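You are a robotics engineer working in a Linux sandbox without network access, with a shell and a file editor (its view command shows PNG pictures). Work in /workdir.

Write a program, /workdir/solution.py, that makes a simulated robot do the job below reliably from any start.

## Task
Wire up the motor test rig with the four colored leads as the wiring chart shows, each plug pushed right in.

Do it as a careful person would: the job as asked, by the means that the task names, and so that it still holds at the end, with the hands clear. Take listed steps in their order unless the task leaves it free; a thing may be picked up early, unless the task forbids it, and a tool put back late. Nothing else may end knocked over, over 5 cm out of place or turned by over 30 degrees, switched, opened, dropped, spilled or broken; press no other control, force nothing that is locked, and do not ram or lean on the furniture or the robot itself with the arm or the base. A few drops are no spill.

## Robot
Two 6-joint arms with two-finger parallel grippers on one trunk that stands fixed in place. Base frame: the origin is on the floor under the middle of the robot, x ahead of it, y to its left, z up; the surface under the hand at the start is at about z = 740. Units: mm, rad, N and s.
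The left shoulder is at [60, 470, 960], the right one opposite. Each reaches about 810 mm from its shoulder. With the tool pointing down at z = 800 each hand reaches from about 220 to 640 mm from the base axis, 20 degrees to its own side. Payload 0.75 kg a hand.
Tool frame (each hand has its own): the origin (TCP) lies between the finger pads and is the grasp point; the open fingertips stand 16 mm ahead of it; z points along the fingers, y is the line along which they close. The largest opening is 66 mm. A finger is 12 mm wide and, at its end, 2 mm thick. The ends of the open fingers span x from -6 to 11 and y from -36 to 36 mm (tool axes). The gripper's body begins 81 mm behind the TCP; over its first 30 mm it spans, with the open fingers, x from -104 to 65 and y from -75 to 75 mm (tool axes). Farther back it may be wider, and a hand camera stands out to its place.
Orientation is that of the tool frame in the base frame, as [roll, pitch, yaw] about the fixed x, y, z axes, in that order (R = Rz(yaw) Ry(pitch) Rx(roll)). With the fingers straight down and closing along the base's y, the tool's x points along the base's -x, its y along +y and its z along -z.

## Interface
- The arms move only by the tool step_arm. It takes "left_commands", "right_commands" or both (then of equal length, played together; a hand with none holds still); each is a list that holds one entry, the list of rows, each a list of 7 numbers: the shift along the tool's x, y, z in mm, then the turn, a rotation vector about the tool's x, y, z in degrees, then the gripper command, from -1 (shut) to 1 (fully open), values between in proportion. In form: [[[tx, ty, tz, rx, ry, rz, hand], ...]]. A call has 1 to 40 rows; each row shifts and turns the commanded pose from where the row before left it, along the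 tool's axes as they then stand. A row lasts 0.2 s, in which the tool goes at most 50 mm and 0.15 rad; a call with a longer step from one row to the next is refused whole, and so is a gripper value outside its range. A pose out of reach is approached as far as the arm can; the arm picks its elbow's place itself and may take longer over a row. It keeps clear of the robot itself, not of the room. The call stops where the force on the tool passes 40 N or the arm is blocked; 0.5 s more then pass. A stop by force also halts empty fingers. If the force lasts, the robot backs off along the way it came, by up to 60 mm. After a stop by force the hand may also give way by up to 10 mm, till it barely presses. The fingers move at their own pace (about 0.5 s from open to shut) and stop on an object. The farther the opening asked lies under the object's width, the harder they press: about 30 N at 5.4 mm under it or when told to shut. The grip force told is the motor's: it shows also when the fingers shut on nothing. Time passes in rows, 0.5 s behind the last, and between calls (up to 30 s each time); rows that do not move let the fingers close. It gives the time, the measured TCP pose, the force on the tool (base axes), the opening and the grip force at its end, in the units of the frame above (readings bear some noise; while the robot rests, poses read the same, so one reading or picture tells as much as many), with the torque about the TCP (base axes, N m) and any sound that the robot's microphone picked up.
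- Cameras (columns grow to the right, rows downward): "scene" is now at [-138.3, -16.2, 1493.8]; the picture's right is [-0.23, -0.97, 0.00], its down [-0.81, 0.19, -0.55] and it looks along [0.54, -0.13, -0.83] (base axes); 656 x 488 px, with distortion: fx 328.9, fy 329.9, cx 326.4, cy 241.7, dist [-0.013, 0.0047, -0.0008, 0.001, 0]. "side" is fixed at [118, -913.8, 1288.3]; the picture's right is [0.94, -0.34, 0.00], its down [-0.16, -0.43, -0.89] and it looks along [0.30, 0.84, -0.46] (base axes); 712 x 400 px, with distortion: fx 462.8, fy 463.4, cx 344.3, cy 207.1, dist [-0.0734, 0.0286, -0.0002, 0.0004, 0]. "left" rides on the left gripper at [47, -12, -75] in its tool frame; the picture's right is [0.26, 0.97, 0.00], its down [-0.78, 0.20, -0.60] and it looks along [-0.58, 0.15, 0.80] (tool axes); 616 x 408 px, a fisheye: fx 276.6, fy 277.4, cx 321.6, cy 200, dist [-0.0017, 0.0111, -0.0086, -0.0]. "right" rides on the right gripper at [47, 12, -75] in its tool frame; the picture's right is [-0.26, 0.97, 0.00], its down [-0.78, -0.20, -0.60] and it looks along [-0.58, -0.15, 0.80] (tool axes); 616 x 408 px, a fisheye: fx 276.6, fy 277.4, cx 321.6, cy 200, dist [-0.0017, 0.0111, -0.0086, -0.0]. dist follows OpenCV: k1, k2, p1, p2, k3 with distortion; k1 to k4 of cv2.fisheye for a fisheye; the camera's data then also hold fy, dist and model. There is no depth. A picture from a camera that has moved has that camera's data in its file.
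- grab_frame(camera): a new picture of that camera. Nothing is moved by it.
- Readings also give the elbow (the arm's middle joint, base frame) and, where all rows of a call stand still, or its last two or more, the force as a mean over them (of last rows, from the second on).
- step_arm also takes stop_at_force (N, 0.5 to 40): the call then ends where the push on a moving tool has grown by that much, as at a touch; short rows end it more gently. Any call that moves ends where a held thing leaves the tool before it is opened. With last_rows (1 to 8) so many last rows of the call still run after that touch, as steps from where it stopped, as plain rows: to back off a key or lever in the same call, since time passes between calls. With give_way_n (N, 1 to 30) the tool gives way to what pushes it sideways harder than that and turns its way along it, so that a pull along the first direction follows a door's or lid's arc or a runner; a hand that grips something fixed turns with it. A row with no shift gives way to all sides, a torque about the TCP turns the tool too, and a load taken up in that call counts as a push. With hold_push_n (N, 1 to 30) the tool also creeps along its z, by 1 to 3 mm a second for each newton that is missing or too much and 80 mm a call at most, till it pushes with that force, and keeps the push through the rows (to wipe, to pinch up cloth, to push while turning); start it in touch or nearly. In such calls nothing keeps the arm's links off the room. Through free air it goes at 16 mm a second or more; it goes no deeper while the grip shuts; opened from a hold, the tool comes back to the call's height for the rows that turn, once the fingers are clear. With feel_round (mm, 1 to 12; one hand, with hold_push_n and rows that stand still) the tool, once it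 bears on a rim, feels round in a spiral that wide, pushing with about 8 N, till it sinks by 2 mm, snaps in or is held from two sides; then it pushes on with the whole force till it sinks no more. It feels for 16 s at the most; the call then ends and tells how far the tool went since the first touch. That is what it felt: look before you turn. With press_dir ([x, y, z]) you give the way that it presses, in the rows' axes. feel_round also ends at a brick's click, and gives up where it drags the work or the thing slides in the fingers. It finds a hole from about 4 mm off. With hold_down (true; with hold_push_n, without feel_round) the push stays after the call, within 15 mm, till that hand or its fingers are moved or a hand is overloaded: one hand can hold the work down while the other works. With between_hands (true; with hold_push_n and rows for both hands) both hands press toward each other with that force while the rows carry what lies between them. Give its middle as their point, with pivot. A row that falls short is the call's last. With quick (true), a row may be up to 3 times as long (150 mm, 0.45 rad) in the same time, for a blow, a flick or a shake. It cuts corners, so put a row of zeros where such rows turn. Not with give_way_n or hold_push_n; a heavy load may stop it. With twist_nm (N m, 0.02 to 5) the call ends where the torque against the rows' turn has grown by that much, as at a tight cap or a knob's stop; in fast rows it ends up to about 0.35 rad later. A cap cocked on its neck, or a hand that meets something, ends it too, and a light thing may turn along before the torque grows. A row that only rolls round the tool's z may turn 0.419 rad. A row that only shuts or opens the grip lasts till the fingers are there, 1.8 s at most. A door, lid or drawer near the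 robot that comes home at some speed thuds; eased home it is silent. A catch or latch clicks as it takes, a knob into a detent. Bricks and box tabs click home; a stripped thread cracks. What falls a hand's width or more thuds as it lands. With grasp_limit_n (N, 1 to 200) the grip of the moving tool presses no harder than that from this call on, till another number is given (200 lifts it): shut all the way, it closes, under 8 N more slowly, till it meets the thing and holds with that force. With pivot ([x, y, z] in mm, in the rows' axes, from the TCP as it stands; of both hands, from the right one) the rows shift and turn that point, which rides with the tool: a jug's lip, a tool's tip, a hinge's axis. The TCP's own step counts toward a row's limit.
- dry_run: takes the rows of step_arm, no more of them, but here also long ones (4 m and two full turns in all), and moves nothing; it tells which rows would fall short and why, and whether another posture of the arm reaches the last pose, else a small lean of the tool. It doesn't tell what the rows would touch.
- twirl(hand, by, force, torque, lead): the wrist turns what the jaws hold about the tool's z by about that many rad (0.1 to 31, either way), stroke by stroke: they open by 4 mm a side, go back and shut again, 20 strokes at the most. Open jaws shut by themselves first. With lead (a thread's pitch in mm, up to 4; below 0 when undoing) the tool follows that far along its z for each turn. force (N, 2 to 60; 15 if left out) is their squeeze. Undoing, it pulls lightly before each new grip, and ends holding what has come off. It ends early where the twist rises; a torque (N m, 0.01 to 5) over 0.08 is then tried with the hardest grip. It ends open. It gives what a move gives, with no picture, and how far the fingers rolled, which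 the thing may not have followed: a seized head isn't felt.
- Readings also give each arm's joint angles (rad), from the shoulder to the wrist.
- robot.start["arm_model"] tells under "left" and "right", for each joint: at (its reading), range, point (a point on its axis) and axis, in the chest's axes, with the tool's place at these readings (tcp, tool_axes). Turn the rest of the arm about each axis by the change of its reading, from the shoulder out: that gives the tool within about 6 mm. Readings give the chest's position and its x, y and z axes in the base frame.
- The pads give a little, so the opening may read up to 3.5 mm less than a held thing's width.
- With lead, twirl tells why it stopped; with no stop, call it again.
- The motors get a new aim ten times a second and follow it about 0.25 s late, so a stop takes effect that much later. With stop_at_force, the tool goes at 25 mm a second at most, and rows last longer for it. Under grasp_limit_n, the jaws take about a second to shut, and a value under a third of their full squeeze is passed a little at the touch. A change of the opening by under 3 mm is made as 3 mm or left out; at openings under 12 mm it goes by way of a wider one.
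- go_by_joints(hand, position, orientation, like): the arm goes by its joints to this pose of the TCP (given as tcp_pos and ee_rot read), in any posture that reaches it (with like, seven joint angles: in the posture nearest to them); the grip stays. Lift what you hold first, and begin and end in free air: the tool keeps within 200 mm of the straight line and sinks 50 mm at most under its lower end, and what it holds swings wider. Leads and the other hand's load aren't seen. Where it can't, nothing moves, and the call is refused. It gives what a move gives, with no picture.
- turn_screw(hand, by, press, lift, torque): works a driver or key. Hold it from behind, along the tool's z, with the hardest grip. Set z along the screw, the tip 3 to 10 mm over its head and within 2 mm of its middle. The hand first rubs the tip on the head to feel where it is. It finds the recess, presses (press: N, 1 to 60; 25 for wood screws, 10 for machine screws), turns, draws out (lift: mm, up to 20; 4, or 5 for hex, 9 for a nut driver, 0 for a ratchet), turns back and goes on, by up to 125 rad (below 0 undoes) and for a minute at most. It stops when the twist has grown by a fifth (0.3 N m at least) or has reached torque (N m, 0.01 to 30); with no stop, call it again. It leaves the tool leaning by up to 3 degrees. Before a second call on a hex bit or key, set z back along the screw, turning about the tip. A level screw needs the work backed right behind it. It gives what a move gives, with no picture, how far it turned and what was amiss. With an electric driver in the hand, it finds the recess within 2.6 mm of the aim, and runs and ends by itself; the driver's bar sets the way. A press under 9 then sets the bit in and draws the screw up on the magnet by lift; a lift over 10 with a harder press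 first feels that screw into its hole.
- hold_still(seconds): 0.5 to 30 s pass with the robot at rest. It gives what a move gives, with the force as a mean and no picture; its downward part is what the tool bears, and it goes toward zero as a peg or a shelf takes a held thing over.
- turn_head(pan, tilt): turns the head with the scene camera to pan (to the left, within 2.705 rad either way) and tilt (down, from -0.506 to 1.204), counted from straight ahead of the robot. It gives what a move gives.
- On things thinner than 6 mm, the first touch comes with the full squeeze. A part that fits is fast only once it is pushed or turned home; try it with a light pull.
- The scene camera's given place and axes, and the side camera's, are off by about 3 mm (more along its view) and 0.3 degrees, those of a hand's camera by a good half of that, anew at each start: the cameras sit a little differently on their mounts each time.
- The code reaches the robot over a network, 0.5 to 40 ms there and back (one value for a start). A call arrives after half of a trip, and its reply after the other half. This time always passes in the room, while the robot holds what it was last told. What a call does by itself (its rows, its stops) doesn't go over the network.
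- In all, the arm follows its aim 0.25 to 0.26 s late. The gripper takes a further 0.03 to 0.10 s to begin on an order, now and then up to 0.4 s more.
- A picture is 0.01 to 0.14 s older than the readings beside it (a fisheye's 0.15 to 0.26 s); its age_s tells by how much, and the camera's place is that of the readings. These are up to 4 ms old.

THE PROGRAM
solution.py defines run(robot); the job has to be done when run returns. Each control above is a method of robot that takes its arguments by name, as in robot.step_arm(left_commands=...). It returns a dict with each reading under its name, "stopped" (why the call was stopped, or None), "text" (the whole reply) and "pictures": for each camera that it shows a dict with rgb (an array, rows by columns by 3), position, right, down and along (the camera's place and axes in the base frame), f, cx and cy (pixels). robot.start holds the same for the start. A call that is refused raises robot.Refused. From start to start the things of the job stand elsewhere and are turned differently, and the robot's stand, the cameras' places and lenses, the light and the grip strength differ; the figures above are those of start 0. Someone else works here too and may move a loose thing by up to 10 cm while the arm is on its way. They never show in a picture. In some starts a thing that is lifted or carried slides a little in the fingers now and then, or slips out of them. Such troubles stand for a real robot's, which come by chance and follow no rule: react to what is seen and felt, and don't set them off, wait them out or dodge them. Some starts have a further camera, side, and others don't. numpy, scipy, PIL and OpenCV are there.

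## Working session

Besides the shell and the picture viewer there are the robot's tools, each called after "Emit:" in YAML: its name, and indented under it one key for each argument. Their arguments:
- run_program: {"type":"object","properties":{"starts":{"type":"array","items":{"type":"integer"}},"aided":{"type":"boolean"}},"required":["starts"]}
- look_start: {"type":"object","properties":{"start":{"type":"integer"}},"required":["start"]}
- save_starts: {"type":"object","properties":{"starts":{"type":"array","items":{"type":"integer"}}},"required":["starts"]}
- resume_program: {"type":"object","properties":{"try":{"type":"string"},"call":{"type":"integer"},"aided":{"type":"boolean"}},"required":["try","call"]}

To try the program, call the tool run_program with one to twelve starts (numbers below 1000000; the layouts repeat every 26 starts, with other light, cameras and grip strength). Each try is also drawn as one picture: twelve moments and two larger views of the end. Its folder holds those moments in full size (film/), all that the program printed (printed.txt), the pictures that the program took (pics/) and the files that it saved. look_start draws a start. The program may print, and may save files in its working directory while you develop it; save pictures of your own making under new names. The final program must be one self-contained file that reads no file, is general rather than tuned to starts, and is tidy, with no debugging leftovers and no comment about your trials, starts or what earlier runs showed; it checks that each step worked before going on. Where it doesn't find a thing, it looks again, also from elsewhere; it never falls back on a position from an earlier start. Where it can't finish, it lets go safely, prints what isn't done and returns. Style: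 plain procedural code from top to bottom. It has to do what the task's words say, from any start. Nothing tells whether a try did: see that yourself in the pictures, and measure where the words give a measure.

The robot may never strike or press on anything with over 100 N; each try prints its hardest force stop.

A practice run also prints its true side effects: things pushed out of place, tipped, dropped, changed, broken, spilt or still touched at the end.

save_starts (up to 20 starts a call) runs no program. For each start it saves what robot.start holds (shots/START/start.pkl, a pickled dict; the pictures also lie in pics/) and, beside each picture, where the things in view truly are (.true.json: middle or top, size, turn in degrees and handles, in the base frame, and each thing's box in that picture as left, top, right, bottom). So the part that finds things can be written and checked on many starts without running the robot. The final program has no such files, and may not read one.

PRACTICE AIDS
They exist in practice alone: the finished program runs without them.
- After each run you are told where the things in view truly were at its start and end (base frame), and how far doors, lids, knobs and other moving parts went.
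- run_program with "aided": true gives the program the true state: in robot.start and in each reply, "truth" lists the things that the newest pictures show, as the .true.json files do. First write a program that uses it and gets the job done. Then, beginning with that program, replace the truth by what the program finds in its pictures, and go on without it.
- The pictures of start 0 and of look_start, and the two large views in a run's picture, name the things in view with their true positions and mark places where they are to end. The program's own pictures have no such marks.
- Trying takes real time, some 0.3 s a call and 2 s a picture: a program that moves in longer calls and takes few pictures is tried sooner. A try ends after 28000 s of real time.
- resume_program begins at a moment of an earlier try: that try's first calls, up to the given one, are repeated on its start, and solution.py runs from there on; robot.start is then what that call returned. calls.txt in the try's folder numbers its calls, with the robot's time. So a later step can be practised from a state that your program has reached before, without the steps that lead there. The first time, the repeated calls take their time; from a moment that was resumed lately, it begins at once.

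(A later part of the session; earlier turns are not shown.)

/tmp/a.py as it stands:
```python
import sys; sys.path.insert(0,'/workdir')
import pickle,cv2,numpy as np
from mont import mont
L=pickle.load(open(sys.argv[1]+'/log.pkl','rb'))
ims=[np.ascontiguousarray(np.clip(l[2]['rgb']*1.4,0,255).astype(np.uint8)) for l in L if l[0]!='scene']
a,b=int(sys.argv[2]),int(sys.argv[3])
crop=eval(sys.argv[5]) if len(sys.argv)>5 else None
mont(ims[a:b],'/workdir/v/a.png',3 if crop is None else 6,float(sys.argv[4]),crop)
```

```bash
cd /workdir; sed -n 330,660p src/d_job.py
```

```text
def pin_place(bot, job):
    """Where the tip of the held plug's pin is in the socket's frame."""
    p, T = measured(bot, job.hand)
    return (p + T @ (job.held[0] + job.held[1] @ PIN_TIP) - job.hole) @ job.R


def pin_pose(job, depth, aside=(0, 0), pitch=0.0, yaw=0.0):
    """The hand's pose that holds the pin at this depth, in line with the socket or leaning about its mouth."""
    lean = job.R @ rot([0, pitch, yaw])
    T = lean @ rot_y(-0.02) @ rot([job.roll, 0, 0]) @ job.held[1].T
    tip = job.hole + job.R @ [depth / 2, *aside] + lean[:, 0] * depth / 2
    return tip - T @ (job.held[0] + job.held[1] @ PIN_TIP), T


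def look_at_pin(bot, job, span, over_mat):
    """Measures the held plug and its socket in one picture; False if either isn't seen."""
    TAG[0] = ('socket', job.colour, job.socket, job.hole, job.R, job.held, span)  #D
    view = look(bot, job.hand)
    held, plug_share, rear_moved = plug_in_hand(view, job.colour, job.held)
    # Only against the mat is the plug's whole outline sure; before the box, its rear tells if it has slid.
    if over_mat or rear_moved > 2:
        job.held = held
    tcp, T = view['tool']
    hole, R, share = socket_from_hand(view, job.socket, job.hole, job.R, (tcp + T @ job.held[0], T @ job.held[1]), span)
    moved = (hole - job.hole) @ R  #D
    if share > 0.55:
        job.hole, job.R = hole, R
    print('   socket moved', moved, round(share, 2), 'tip', job.held[0] + job.held[1] @ PIN_TIP, round(plug_share, 2), round(rear_moved, 1), 'at', pin_place(bot, job))  #D
    return share > 0.55 and plug_share > 0.4 and holds_plug(bot, job.hand)


def has_room(bot, rig, job, depth):
    """Whether the hand can hold the pin at this depth; the rig is known as the head camera sees it."""
    p, T = pin_pose(job, depth)
    hole, R = socket_pose(rig, job.socket)
    return (leeway(bot.arms[job.hand], p, T) > -0.05
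            and clearance(rig, hole + R @ job.R.T @ (p - job.hole), R @ job.R.T @ T) > 0)


def line_up(bot, rig, job, stage):
    """Brings the pin close before the hole in three stages with a look at each; a failed look goes one back."""
    for attempt in range(7):
        depth, span = ((-70, 14), (-22, 6), (-8, 3))[stage]
        # From afar, the socket shows between the fingers only with the hand a little to the side.
        aside = job.aim + [HANDS[job.hand] * (depth + 8) * (0.22, 0.22, 0.3, 0.12)[attempt % 4], 0]
        if not (has_room(bot, rig, job, depth) and has_room(bot, rig, job, 12)):
            print('   strained')  #D
            return False
        if not all(nudge(bot, job.hand, *pin_pose(job, depth - back, aside)) for back in (6, 0)):
            return False
        seen = look_at_pin(bot, job, span, stage == 0)
        if not holds_plug(bot, job.hand) or seen and stage == 2:
            return seen
        stage = stage + 1 if seen else max(stage - 1, 0)
    return False


def feed_pin(bot, job):
    """Feeds the pin gently till it meets resistance; True if it seems to be in the hole by then."""
    hand = job.hand
    for depth in (-5.5, -4.2, -3.4, -2.6):
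        if not nudge(bot, hand, *pin_pose(job, depth, job.aim)):
            return False
        if depth > -5 and np.linalg.norm(pin_place(bot, job)[1:] - job.aim) < 0.7:
            break
    note(bot, bot.robot.hold_still(seconds=0.5))
    rest = force_on(bot, hand)
    trace = [str(pin_place(bot, job))]  #D
    for depth in np.arange(1.5, 14, 2):
        if not nudge(bot, hand, *pin_pose(job, depth, job.aim), free=False, still=2):
            return False
        trace.append('%.1f:%.0f' % (pin_place(bot, job)[0], (force_on(bot, hand) - rest) @ job.R[:, 0]))  #D
        if (rest - force_on(bot, hand)) @ job.R[:, 0] > 4.5 and pin_place(bot, job)[0] < depth - 1.5:
            break
    print('     in', job.aim, ' '.join(trace), pin_place(bot, job), truth(bot, job))  #D
    return pin_place(bot, job)[0] > 2.5


def draw_back(bot, job):
    depth, *aside = pin_place(bot, job)
    for back in (0, 4, 9, 15):
        nudge(bot, job.hand, *pin_pose(job, depth - back, aside), free=False)


def hold_controller(bot, rig, job):
    """Presses with the other hand's shut fingers on top of the controller, if it can."""
    hand, (p, T) = OTHER[job.hand], measured(bot, job.hand)
    arm = bot.arms[hand]
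    job.hold = hold = best_hold(bot, rig, hand, (p + 8 * job.R[:, 0], T))[1]
    if not hold:
        return
    arm.grip = -0.9
    if travel(bot, rig, hand, hold.p + 45 * UP, hold.R) and touch_down(bot, hand, hold.p, hold.R, 16):
        for force in (12, 21):
            send(bot, hand, [pressing(arm, *measured(bot, hand), -force * UP)], still=2, step=5)
    print('   hold', round(hold.cost, 1), round(min(hold.gap, 99)), measured(bot, hand)[0] - hold.p, force_on(bot, hand), round(np.arccos(-hold.R[2, 2]), 2))  #D


def free_controller(bot, rig, job):
    if job.hold:
        nudge(bot, OTHER[job.hand], job.hold.p + 45 * UP, job.hold.R, free=False)
        park(bot, rig, OTHER[job.hand])


def rock(bot, job, push):
    """Pushes the plug while the hand rocks about the pin, so that the pin doesn't bind."""
    depth = pin_place(bot, job)[0]
    poses = [pin_pose(job, depth, job.aim, 0.045 * np.sin(a)) for a in np.linspace(0, 2 * np.pi, 13)]
    return press_through(bot, job.hand, poses, push * job.R[:, 0])


def push_home(bot, rig, job):
    """Pushes the plug, harder whenever it sticks, till it snaps; False if its pin isn't in the hole."""
    if job.socket[0] == 'controller' and not job.hold and bot.snaps == job.snaps:
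        hold_controller(bot, rig, job)
    push = 5
    for _ in range(20):
        depth = pin_place(bot, job)[0]
        giving_way = depth > PIN + 6 or abs(pin_place(bot, job)[1]) > 10
        if bot.snaps > job.snaps or giving_way or push > (25 if depth > 7.5 else 9) or not rock(bot, job, push):
            break
        print('     push', push, pin_place(bot, job), force_on(bot, job.hand) @ job.R, truth(bot, job))  #D
        job.aim = np.clip((job.aim + pin_place(bot, job)[1:]) / 2, (-10, -1.2), (10, 1.2))
        push += 2 * (pin_place(bot, job)[0] < depth + 1)
    send(bot, job.hand, [pressing(bot.arms[job.hand], *measured(bot, job.hand), np.zeros(3))])
    return bot.snaps > job.snaps or pin_place(bot, job)[0] > 7.5


def make_job(bot, hand, colour, socket, tilt, roll, held, hole, R):
    return SimpleNamespace(hand=hand, colour=colour, socket=socket, tilt=tilt, roll=roll, held=held,
                           hole=hole, R=R, aim=np.zeros(2), hold=None, snaps=bot.snaps)


def plug_in(bot, rig, colour, move, held):
    """Carries the held plug to its socket and pushes it in; returns the job if the pin is in."""
    found = find_socket(bot, rig, move.hand, move.socket, move.tilt, move.roll)
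    if not found or not holds_plug(bot, move.hand):
        return None
    job = make_job(bot, move.hand, colour, move.socket, move.tilt, move.roll, held, *found[1:])
    p, T = pin_pose(job, -80, (-14 * HANDS[job.hand], 0))
    entered, stage = False, 0
    if send(bot, job.hand, [(p + 70 * UP, T), (p, T)]):
        for attempt, aim in enumerate([(0, 0.3), (0, 0.9), (0, -0.3), (0, 0.3), (0.8, 0.5), (-0.8, 0.5), (0, 1.5), (0, -0.9)]):
            job.aim = np.array(aim)
            if not line_up(bot, rig, job, stage):
                draw_back(bot, job)
                break
            promising = feed_pin(bot, job)
            entered = promising and push_home(bot, rig, job)
            if entered:
                break
            draw_back(bot, job)
            stage = 0 if promising or attempt % 3 == 2 else 2
    free_controller(bot, rig, job)
    return job if entered else None


def gap_of(bot, rig, hand, colour, socket, tilt, roll):
    """How far the plug stands out of its socket, and the socket's pose; None if no plug is seen there."""
    found = find_socket(bot, rig, hand, socket, tilt, roll)
    if not found:
        return None
    TAG[0] = LOG[-1]['tag'] = ('check', colour, socket, rig.boxes[socket[0]])  #D
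    gap, share = gap_at_socket(found[0], colour, *found[1:])
    print('   check', socket[1], 'gap', round(gap, 1), round(share, 2))  #D
    return (gap, *found[1:]) if share > 0.35 else None


def release_and_check(bot, rig, job):
    """Lets go of a plug that was pushed; it is in doubt unless it snapped or is seen to be home."""
    let_go(bot, job.hand)
    seen = gap_of(bot, rig, job.hand, job.colour, job.socket, job.tilt, job.roll)
    snapped = bot.snaps > job.snaps
    home = seen[0] < (3.5 if snapped else 1.5) if seen else snapped
    if not home:
        rig.doubts.append(job.socket)
    print('RESULT', 'in' if home else 'doubt', job.socket[1])  #D
    return home


def inspect(bot, rig, socket, press_anyway):
    """Looks closely at a plug that was put in and, if it stands out, takes it again and pushes it home."""
    colour = next(colour for colour in rig.wiring if socket in rig.wiring[colour])
    rig.filled.remove(socket)
    ways = ways_to_plug_in(bot, rig, socket)
    rig.filled.append(socket)
    for (hand, tilt), (_, roll) in sorted(ways.items(), key=lambda way: way[1])[:2]:
        park(bot, rig, OTHER[hand])
        bot.arms[hand].grip = OPEN / 33 - 1
        seen = gap_of(bot, rig, hand, colour, socket, tilt, roll)
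        if seen:
            break
    else:
        rig.filled.remove(socket)
        return False
    gap, hole, R = seen
    if gap < 2.5 and not press_anyway:
        return True
    p, T = seat_pose(hole - gap * R[:, 0], R, tilt, roll)
    if settle(bot, hand, p - 40 * T[:, 2], T, 3):
        plug = hole - (gap + PLUG_FRONT) * R[:, 0], R
        TAG[0] = ('again', colour, socket, hole, R, plug)  #D
        hole, R, share = socket_from_hand(look(bot, hand), socket, hole, R, plug, 8)
        print('   again', (hole - seen[1]) @ R, round(share, 2))  #D
        p, T = seat_pose(hole - gap * R[:, 0], R, tilt, roll)
        if share > 0.3 and all(settle(bot, hand, p - back * T[:, 2], T) for back in (18, 0)):
            set_fingers(bot, hand, 0)
    held = (hole - (gap + PLUG_FRONT) * R[:, 0] - p) @ T, T.T @ R
    job = make_job(bot, hand, colour, socket, tilt, roll, held, hole, R)
    if holds_plug(bot, hand):
        job.aim = pin_place(bot, job)[1:]
        if gap < 2.5:
            rock(bot, job, 7)
        else:
            push_home(bot, rig, job)
            free_controller(bot, rig, job)
    return release_and_check(bot, rig, job)


# ---------------------------------------------------------------- the job

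def move_a_plug(bot, rig, colour, plugs):
    """Puts one of a lead's plugs into a socket, or lays it where that can be done from; True if it worked."""
    sockets, rig.relayed = free_sockets(rig, colour), None
    way, farthest = max((np.linalg.norm(plug.p - socket_pose(rig, s)[0]), s) for plug in plugs for s in sockets)
    # A lead from afar goes to its farthest socket first, which draws its other end along.
    from_afar = len(sockets) == 2 and way > LEAD + 35
    move = approach(bot, rig, colour, plugs, [farthest] if from_afar else sockets)
    if not move:
        print('RESULT no approach')  #D
        return False
    held = take(bot, colour, move)
    if held and move.lay_at:
        print('RESULT relay')  #D
        rig.relayed = colour
        return lay_down(bot, rig, move, move.lay_at)
    if not held:
        print('RESULT not taken')  #D
        rig.mishaps.append(move.plug.p)
        if bot.arms[move.hand].grip < -0.9:
            let_go(bot, move.hand)
        return False
    job = (not from_afar or draw_along(bot, rig, move)) and plug_in(bot, rig, colour, move, held)
    if job:
        rig.filled.append(move.socket)
        return release_and_check(bot, rig, job)
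    print('RESULT not in', holds_plug(bot, move.hand))  #D
    if holds_plug(bot, move.hand):
        lay_down(bot, rig, move, move.plug)
    else:
        let_go(bot, move.hand)
    return False


def wire_up(bot, rig):
    """Works till every plug is in and has been seen to be home at the end; True if it got there."""
    for _ in range(40):
        view = survey(bot, rig)
        rig.wiring = rig.wiring or (view and read_chart(view, rig))
        if not (view and rig.wiring):
            rig.searches += 1
        elif rig.doubts:
            print('== inspect', rig.doubts[0], round(bot.reply['t']))  #D
            inspect(bot, rig, rig.doubts.pop(0), False)
        elif len(rig.filled) == len(SOCKETS):
            print('== final', round(bot.reply['t']))  #D
            # After a pop, some plug may have come loose without standing out.
            popped, bot.pops = bot.pops > 0, 0
            if all([inspect(bot, rig, socket, popped) for socket in SOCKETS]):
                return True
        else:
            loose = {colour: loose_plugs(rig, colour) for colour in rig.wiring if free_sockets(rig, colour)}
            loose = {colour: plugs for colour, plugs in loose.items() if plugs}
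            if not loose:
                print('== none found')  #D
                rig.searches, rig.in_vain = rig.searches + 1, []
                continue
            colour = choose_lead(rig, loose)
            print('==', colour, round(bot.reply['t']), [(s.p[:2], round(np.degrees(s.heading)), round(float(s.score), 2)) for s in loose[colour]])  #D
            if move_a_plug(bot, rig, colour, loose[colour]):
                rig.in_vain = []
            else:
                rig.failures[colour] += 1
            if sum(rig.failures.values()) > 5: break  #D
    return False


def truth(bot, job):  #D
    tcp, T = np.array(bot.reply[job.hand + '_tcp_pos']), bot.reply.get('truth', [])  #D
    P = [x for x in T if x['name'] == job.colour + ' plug' and np.linalg.norm(x['centre'] - tcp) < 40]  #D
    B = [x for x in T if x['name'] == {'supply': 'bench supply', 'controller': 'speed controller', 'motor': 'motor stand'}[job.socket[0]]]  #D
    if not P: return ''  #D
    P = P[0]; yaw = (P['yaw'] + 180) % 180 - 90; tilt = P['tilt'] - 90  #D
    if not B: return 'T ? %s %d %d' % (np.array(P['centre'], int), yaw, tilt)  #D
    B = B[0]; Q = rot_z(np.radians(B['yaw'] + 90))  #D
    hole = np.array([*B['centre'][:2], 740.]) - (59.5 if job.socket[0] == 'supply' else 65) * Q[:, 0] + Q @ socket_offset(job.socket)  #D
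    return 'T %s y%d p%d box%s%d' % ((P['centre'] + rot_z(np.radians(yaw)) @ rot_y(-np.radians(tilt)) @ [30, 0, 0] - hole) @ Q, yaw - B['yaw'] - 90, tilt, np.array(B['centre'][:2], int), B['yaw'] + 90)  #D
  #D
  #D
def run(robot):
    bot = SimpleNamespace(robot=robot, reply=robot.start, pan=None, snaps=0, pops=0,
                          arms={hand: make_arm(robot.start, hand) for hand in HANDS})
    for hand, arm in bot.arms.items():
        arm.command = measured(bot, hand)
        arm.camera = camera_mount(bot, hand, robot.start['pictures'][hand])
    rig = SimpleNamespace(boxes={}, map=None, holds={}, wiring=None, filled=[], doubts=[], searches=0,
                          in_vain=[], mishaps=[], relayed=None, failures=dict.fromkeys(TINT, 0))
    try:
        done = wire_up(bot, rig)
    except robot.Refused as refusal:
        print('The robot refused a move:', refusal)
        done = False
    for hand in HANDS:
        if holds_plug(bot, hand):
            let_go(bot, hand)
        park(bot, rig, hand)
    if done:
        print('All eight plugs are home.')
    elif not rig.wiring:
        print('Not done: the rig or its chart was not found.')
    else:
        left = [' '.join(s) for s in SOCKETS if s not in rig.filled or s in rig.doubts]
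        print('Not done:', ', '.join(left) or 'the last check of the plugs')
```

```bash
cd /workdir; ls runs | tail -15; ls runs/035_start7; cat sv.py; cat sh.py; cat build.py; cat plan_test.py; cat h_backup.py
```

```text
034_start0
034_start1
034_start9
035_start0
035_start1
035_start12
035_start15
035_start19
035_start21
035_start23
035_start3
035_start4
035_start6
035_start7
035_start9
calls.txt
dbg.txt
film
film.png
log.pkl
nudges.pkl
pics
printed.txt
solution.py
"survey crops: python sv.py RUN S [first last]"
from lv import *
L=load(f'{sys.argv[1]}_start{sys.argv[2]}'); ims=[]
S=[(i,e) for i,e in enumerate(L) if e['tag'][0]=='survey']
if len(sys.argv)>3: S=[x for x in S if float(sys.argv[3])<=x[1]['reply']['t']<=float(sys.argv[4])]
y0=None
for i,e in S[:16]:
    v=view_of(e)
    if y0 is None: y0=box_from_above(v,'controller')[0][1]
    places,col,seen=top_view(v,np.arange(660,130,-1.6),np.arange(y0+390,y0-390,-1.6),745.5)
    im=np.ascontiguousarray(np.clip(col*min(2.2,190/np.percentile(col,85)),0,255).astype(np.uint8)); cv2.putText(im,f"{i} t{e['reply']['t']:.0f}",(3,14),0,.5,(255,255,0),1); ims.append(im)
mont(ims,'/workdir/v/a.png',4)
"condensed log: python sh.py RUN S [t0 t1]"
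import sys,re
L=open(f'runs/{sys.argv[1]}_start{sys.argv[2]}/dbg.txt').read().split('\n'); t0,t1=(map(float,sys.argv[3:5]) if len(sys.argv)>4 else (0,1e9)); on=t0==0
for l in L:
    if l.startswith('=='):
        m=re.search(r' (\d+)( \[|$)',l)
        if m: on=t0<=int(m[1])<=t1
    if on and not l.startswith(('     push','   kind','mount','   chart')) and 'heard: snap' not in l:
        l=re.sub(r'array|np.float64','',l); l=re.sub(r' +',' ',l).replace('[ ','[').replace(' ]',']')
        if l.startswith(' in'): l=re.sub(r'(-?[\d.]+:-?\d+ )+(-?[\d.]+:-?\d+ )',r'\2',l)
        print(l[:190])
import sys,re
src=''.join(open('/workdir/src/'+f).read() for f in('a_base.py','b_arm.py','c_see.py','d_job.py'))
if len(sys.argv)>1 and sys.argv[1]=='final':
    src='\n'.join(l for l in src.split('\n') if not l.rstrip().endswith('#D'))
else:
    src=src.replace("import pickle  #D","import pickle, builtins\n_f=[]\ndef print(*a):\n    if not _f: _f.append(open('dbg.txt','w'))\n    builtins.print(*a,file=_f[0],flush=True)\n    if str(a[0]).startswith(('Not','All','The')): builtins.print(*a)")
    if len(sys.argv)>1: src+='\n'+open(sys.argv[1]).read()
    src+='''
_run=run
def run(robot):
    try: _run(robot)
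    finally: pickle.dump((robot.start['arm_model'], LOG), open('log.pkl', 'wb')); pickle.dump(NUDGES, open('nudges.pkl', 'wb'))
'''
open('/workdir/solution.py','w').write(src)
import sys,time; sys.path.insert(0,'/tmp')
from h import *
import builtins
W={'red':[SOCKETS[1],SOCKETS[2]],'black':[SOCKETS[0],SOCKETS[3]],'yellow':[SOCKETS[4],SOCKETS[7]],'blue':[SOCKETS[5],SOCKETS[6]]}
def go(s):
    st=pickle.load(open(f'shots/{s}/start.pkl','rb')); bot=SimpleNamespace(arms={h:make_arm(st,h) for h in HANDS}); rig=rig_of(s)
    rig.wiring=W; rig.holds={}; rig.mishaps=[]; rig.relayed=None; rig.failures=dict.fromkeys(TINT,0); c0=rig.boxes['controller'][0]
    places=np.stack(np.meshgrid(np.arange(170,640,2.),np.arange(-600,600,2.),[745.5],indexing='ij'),-1)[:,:,0]
    cl=(places[...,0]<222)|(abs(places[...,1]-c0[1])>380)
    for n,(p,R) in rig.boxes.items():
        l=(places-p)@R; cl|=(l[...,0]>-4)&(abs(l[...,1])<BOXES[n]['half']+4)
    rig.map=SimpleNamespace(places=places,clutter=cl*1.,lane=max(272,c0[0]-215))
    loose={c:[SimpleNamespace(p=np.array(t['centre'],float),heading=np.radians(t['yaw']+90)) for t in cam0.truth(s) if t['name']==c+' plug'] for c in W}
    o=[]; t0=time.time()
    def drag(tail,to,L=LEAD):
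        d=tail.p-to; d[2]=0; n=np.linalg.norm(d)
        if n>L: tail.p=np.r_[(to+d/n*L)[:2],745.5]; tail.heading=np.arctan2(d[1],d[0])
    for _ in range(14):
        loose={c:p for c,p in loose.items() if p}
        if not loose: break
        c=choose_lead(rig,loose); plugs=loose[c]; sockets=free_sockets(rig,c)
        way,far=max((np.linalg.norm(q.p-socket_pose(rig,k)[0]),k) for q in plugs for k in sockets); afar=len(sockets)==2 and way>LEAD+35
        m=plan_move(bot,rig,c,plugs,{k:ways_to_plug_in(bot,rig,k) for k in ([far] if afar else sockets)})
        if not m: o.append(c[:3]+':NONE'); rig.failures[c]+=1; continue
        rig.relayed=c if m.lay_at else None
        rest=[q for q in plugs if q is not m.plug]; cov='!' if covered(rig,m.plug.p)>.5 else ''
        if m.lay_at: path=[m.plug.p,m.lay_at.p]; loose[c]=rest+[m.lay_at]; o.append(f'{c[:3]}{cov}>{m.hand[0]}'+'b'*m.backward+'(%d,%d,%d)'%(*m.lay_at.p[:2],np.degrees(m.lay_at.heading)))
        else:
            p,R=socket_pose(rig,m.socket); path=[m.plug.p]+([np.array([rig.map.lane,c0[1]+LEAD*np.sign(p[1]-c0[1]),800])] if afar else [])+[p-15*R[:,0]]
            h=''
            if m.socket[0]=='controller':
                hc,hold=best_hold(bot,rig,OTHER[m.hand],seat_pose(p,R,m.tilt,m.roll)); h='H%.0f'%hc if hold else 'U'
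            o.append(f'{m.socket[1].replace("OUT ","")}{cov}:{m.hand[0]}{m.cost:.0f}{h}'); loose[c]=rest; rig.filled.append(m.socket)
        for a,b in zip(path,path[1:]):
            for x in np.linspace(a,b,30):
                for q in rest: drag(q,x)
    builtins.print(s,'%d'%c0[1],' '.join(o),'%.0fs'%(time.time()-t0),flush=True)
for s in map(int,sys.argv[1:]): go(s)
import sys; sys.path.insert(0,'/workdir')
from lv import *
import cam0
from scipy.spatial.distance import cdist
NAMES={'bench supply':'supply','speed controller':'controller','motor stand':'motor'}
def rig_of(s):
    boxes={}
    for t in cam0.truth(s):
        if t['name'] in NAMES:
            R=rot_z(np.radians(t['yaw']+90)); boxes[NAMES[t['name']]]=np.array([*t['centre'][:2],740.])-(59.5 if 'supply' in t['name'] else 65)*R[:,0],R
    if 'motor' not in boxes: boxes['motor']={7:(np.array([505,-250,740.]),rot_z(-.6)),16:(np.array([520,-200,740.]),rot_z(-.2))}[s]
    return SimpleNamespace(boxes=boxes,filled=[])

BODY=np.vstack([HAND_POINTS,grid([-30,30],np.linspace(-75,75,7),[-110]),grid(np.linspace(-115,-40,4),[-22,22],[-140]),grid([-30,30],[-30,30],[-140,-170,-200,-230])])
def holders(bot,rig,hand):
    p0,R=rig.boxes['controller']; arm=bot.arms[hand]; out=[]; sg=HANDS[hand]
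    for x,y,h,t,r in itertools.product((20,65,108),(82,),np.radians(range(-100,41,20)),(.2,.4,.6,.8,1.,1.2),(-1.2,-.8,-.4,0,.4,.8,1.2)):
        T=tool_axes(h*sg,t)@rot_z(r); p=p0+R@[x,y*sg,82]-T@[2.5,0,17]
        l=min(leeway(arm,p,T),leeway(arm,p+50*UP,T))
        if l<0: continue
        c=clearance(rig,p,T,BODY[BODY[:,2]<-35]); P=BODY@T.T+p
        if c<12 or ((P-p0)@R)[:,0].max()>170: continue
        out.append((P,l,c,(x,round(np.degrees(h*sg)),t,r)))
    return out
if __name__=='__main__':
  for s in range(26):
    st=pickle.load(open(f'shots/{s}/start.pkl','rb')); bot=SimpleNamespace(arms={h:make_arm(st,h) for h in HANDS}); rig=rig_of(s)
    o=[]; H={h:holders(bot,rig,h) for h in HANDS}
    for k in SOCKETS[2:6]:
        hand='left' if 'IN' in k[1] else 'right'; other='left' if hand=='right' else 'right'; p,R=socket_pose(rig,k); best=[]
        for t,r in itertools.product((.45,.62),(0,-.3*HANDS[hand],-.45*HANDS[hand])):
            T=tool_axes(heading_of(R),t,r); home=p-18*R[:,0]-T@[2.5,0,16]; c=strain(bot.arms[hand],rig,[(home,T),(home-50*R[:,0],T),(p+R@OVER_SOCKET,T)])
            if c>3: continue
            O=BODY@T.T+home
            for P,l,cl,d in H[other]:
                g=cdist(P,O).min(); best.append((min(g/100,.4+l*2,.3+cl/50)-.1*abs(r),round(g),round(cl),t,r,d))
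        b=max(best,default=None); o.append('%3d %2d %.2f %5.2f %-20s'%(b[1:]) if b else '-')
    print('%2d'%s,'|'.join(o))
```

View /workdir/start0/pics/000_scene.png

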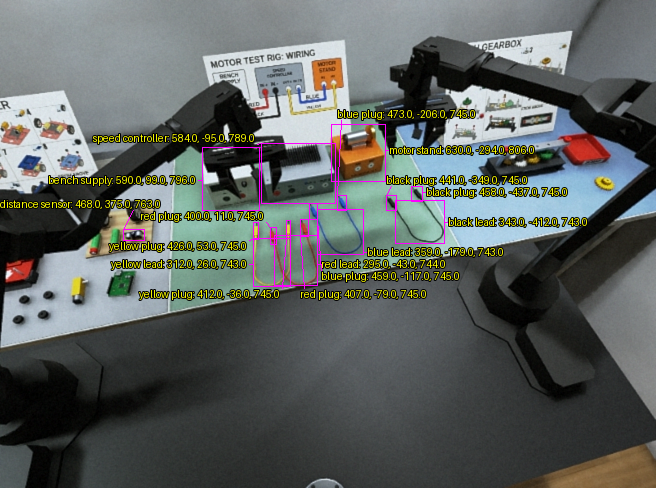

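```bash
cd /workdir; cp h_backup.py /tmp/h.py; python sv.py 035 12; cp v/a.png v/a12.png; python sv.py 035 0; cp v/a.png v/a0.png; cat lv.py; cat exp/a.py; ls exp
```

```text
"log viewer: python lv.py RUN idx,idx.. [zoom]  (re-runs the vision of each logged look and draws it)"
import sys,glob,builtins
exec(''.join(open('/workdir/src/'+f).read() for f in('a_base.py','b_arm.py','c_see.py','d_job.py')))
from mont import mont
MOUNTS=pickle.load(open('/workdir/mounts.pkl','rb'))
def load(run):
    L=pickle.load(open(f'/workdir/runs/{run}/log.pkl','rb'))[1]; s=int(run.split('start')[1])
    for e in L:
        if 'mount' not in e: e['mount']=MOUNTS.get((s,e['camera']))
    return L
def view_of(e): return make_view(SimpleNamespace(reply=e['reply'],arms={e['camera']:SimpleNamespace(camera=e['mount'])}),e['camera'],e['picture'])
def redo(e):
    v=view_of(e); t=e['tag']; o=None
    if t[0] in('hover','near'): o=plug_on_table(v,t[1],t[2],50 if t[0]=='hover' else 20)
    if t[0]=='held': o=plug_in_hand(v,t[1],t[2])
    if t[0]=='box': o=box_from_hand(v,t[1][0],*t[2])
    if t[0] in('socket','home'): h=plug_in_hand(v,t[1],t[5]); tcp,T=v['tool']; o=h,socket_from_hand(v,t[2],t[3],t[4],(tcp+T@h[0][0],T@h[0][1]),t[6] if len(t)>6 else 6)
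    if t[0]=='again': o=socket_from_hand(v,t[2],t[3],t[4],t[5],8)
    if t[0]=='check':
        p,Q,s=box_from_hand(v,t[2][0],*t[3]); o=gap_at_socket(v,t[1],p+Q@socket_offset(t[2]),Q)
    return v,o
def draw(v,k,crop=None,dots=True):
    g=min(2.2,190/np.percentile(v['image'],85)); im=cv2.resize(np.clip(v['image']*g,0,255).astype(np.uint8),None,fx=k,fy=k,interpolation=cv2.INTER_CUBIC)
    if dots:
      for c in cv2.findContours((v['clear']>.5).astype(np.uint8),cv2.RETR_LIST,cv2.CHAIN_APPROX_SIMPLE)[0]: cv2.polylines(im,[((c+.5)*k).astype(np.int32)],True,(0,200,255),1)
      for d in v.get('dbg',[]):
        for u,w,r in zip(d['u'],d['w0'],d['r']): cv2.circle(im,(int(round((u[0]+.5)*k-.5)),int(round((u[1]+.5)*k-.5))),1 if k>=2 else 0,(0,255,0) if w>.3 and abs(r)<1 else (255,0,255),-1)
    if crop: im=im[int(crop[1]*k):int(crop[3]*k),int(crop[0]*k):int(crop[2]*k)]
    return np.ascontiguousarray(im)
if __name__=='__main__':
    L=load(sys.argv[1])
    if len(sys.argv)==2: print(' '.join(f"{i}:{e['tag'][0]}" for i,e in enumerate(L))); sys.exit()
    mode=sys.argv[3] if len(sys.argv)>3 else 'f'; ims=[]
    for i in eval('list(np.r_['+sys.argv[2]+'])'):
        e=L[i]; v,o=redo(e); x=305 if e['camera']=='left' else 325
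        if mode[0]=='f': im=draw(v,1,None,mode[-1]!='n')
        elif mode[0]=='s': im=draw(v,2,(130,190,530,400),mode[-1]!='n')
        elif mode[0]=='m': im=draw(v,2,(200,20,440,260),mode[-1]!='n')
        else: im=draw(v,3,(x-50,70,x+50,240),mode[-1]!='n')
        sh=' %.2f %.2f'%(o[0][1],o[1][2]) if e['tag'][0] in('socket','home') else ' %.2f'%o[-1] if e['tag'][0] in('held','box','check') else ''
        cv2.putText(im,f"{i} {e['tag'][0]}"+sh,(3,14),0,.5,(255,255,0),1); ims.append(im)
    mont(ims,'/workdir/v/a.png',min(len(ims),dict(f=3,m=4,z=6,s=2)[mode[0]]))
COUNT = [0]; LIMIT = 2500
_push_home = push_home
def push_home(bot, rig, job):
    COUNT[0] += 1; job.kind = (COUNT[0] + int(bot.robot.start['left_tcp_pos'][0])) % 3
    print('   kind', job.kind, job.socket[1], job.hand)
    return _push_home(bot, rig, job)
_rock = rock
def rock(bot, job, push):
    kind = getattr(job, 'kind', 0); depth = pin_place(bot, job)[0]
    if kind == 0: return _rock(bot, job, push)
    if kind == 1:
        A = np.linspace(0, 2 * np.pi, 13)
        poses = [pin_pose(job, depth, job.aim, 0.03 * np.sin(a), 0.02 * np.sin(2 * a)) for a in A]
        return press_through(bot, job.hand, poses, push * job.R[:, 0])
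    p, T = pressing(bot.arms[job.hand], *pin_pose(job, depth, job.aim + (0, -1.5)), (push - 2) * job.R[:, 0])
    return send(bot, job.hand, [(p + 6 * job.R @ [0, np.cos(a), np.sin(a)], T) for a in np.arange(1, 13) * np.pi / 4] + [(p, T)])
_survey = survey
def survey(bot, rig):
    if bot.reply['t'] > LIMIT: raise bot.robot.Refused('enough')
    return _survey(bot, rig)
a.py
a032.py
common.py
fr.py
stop.py
```

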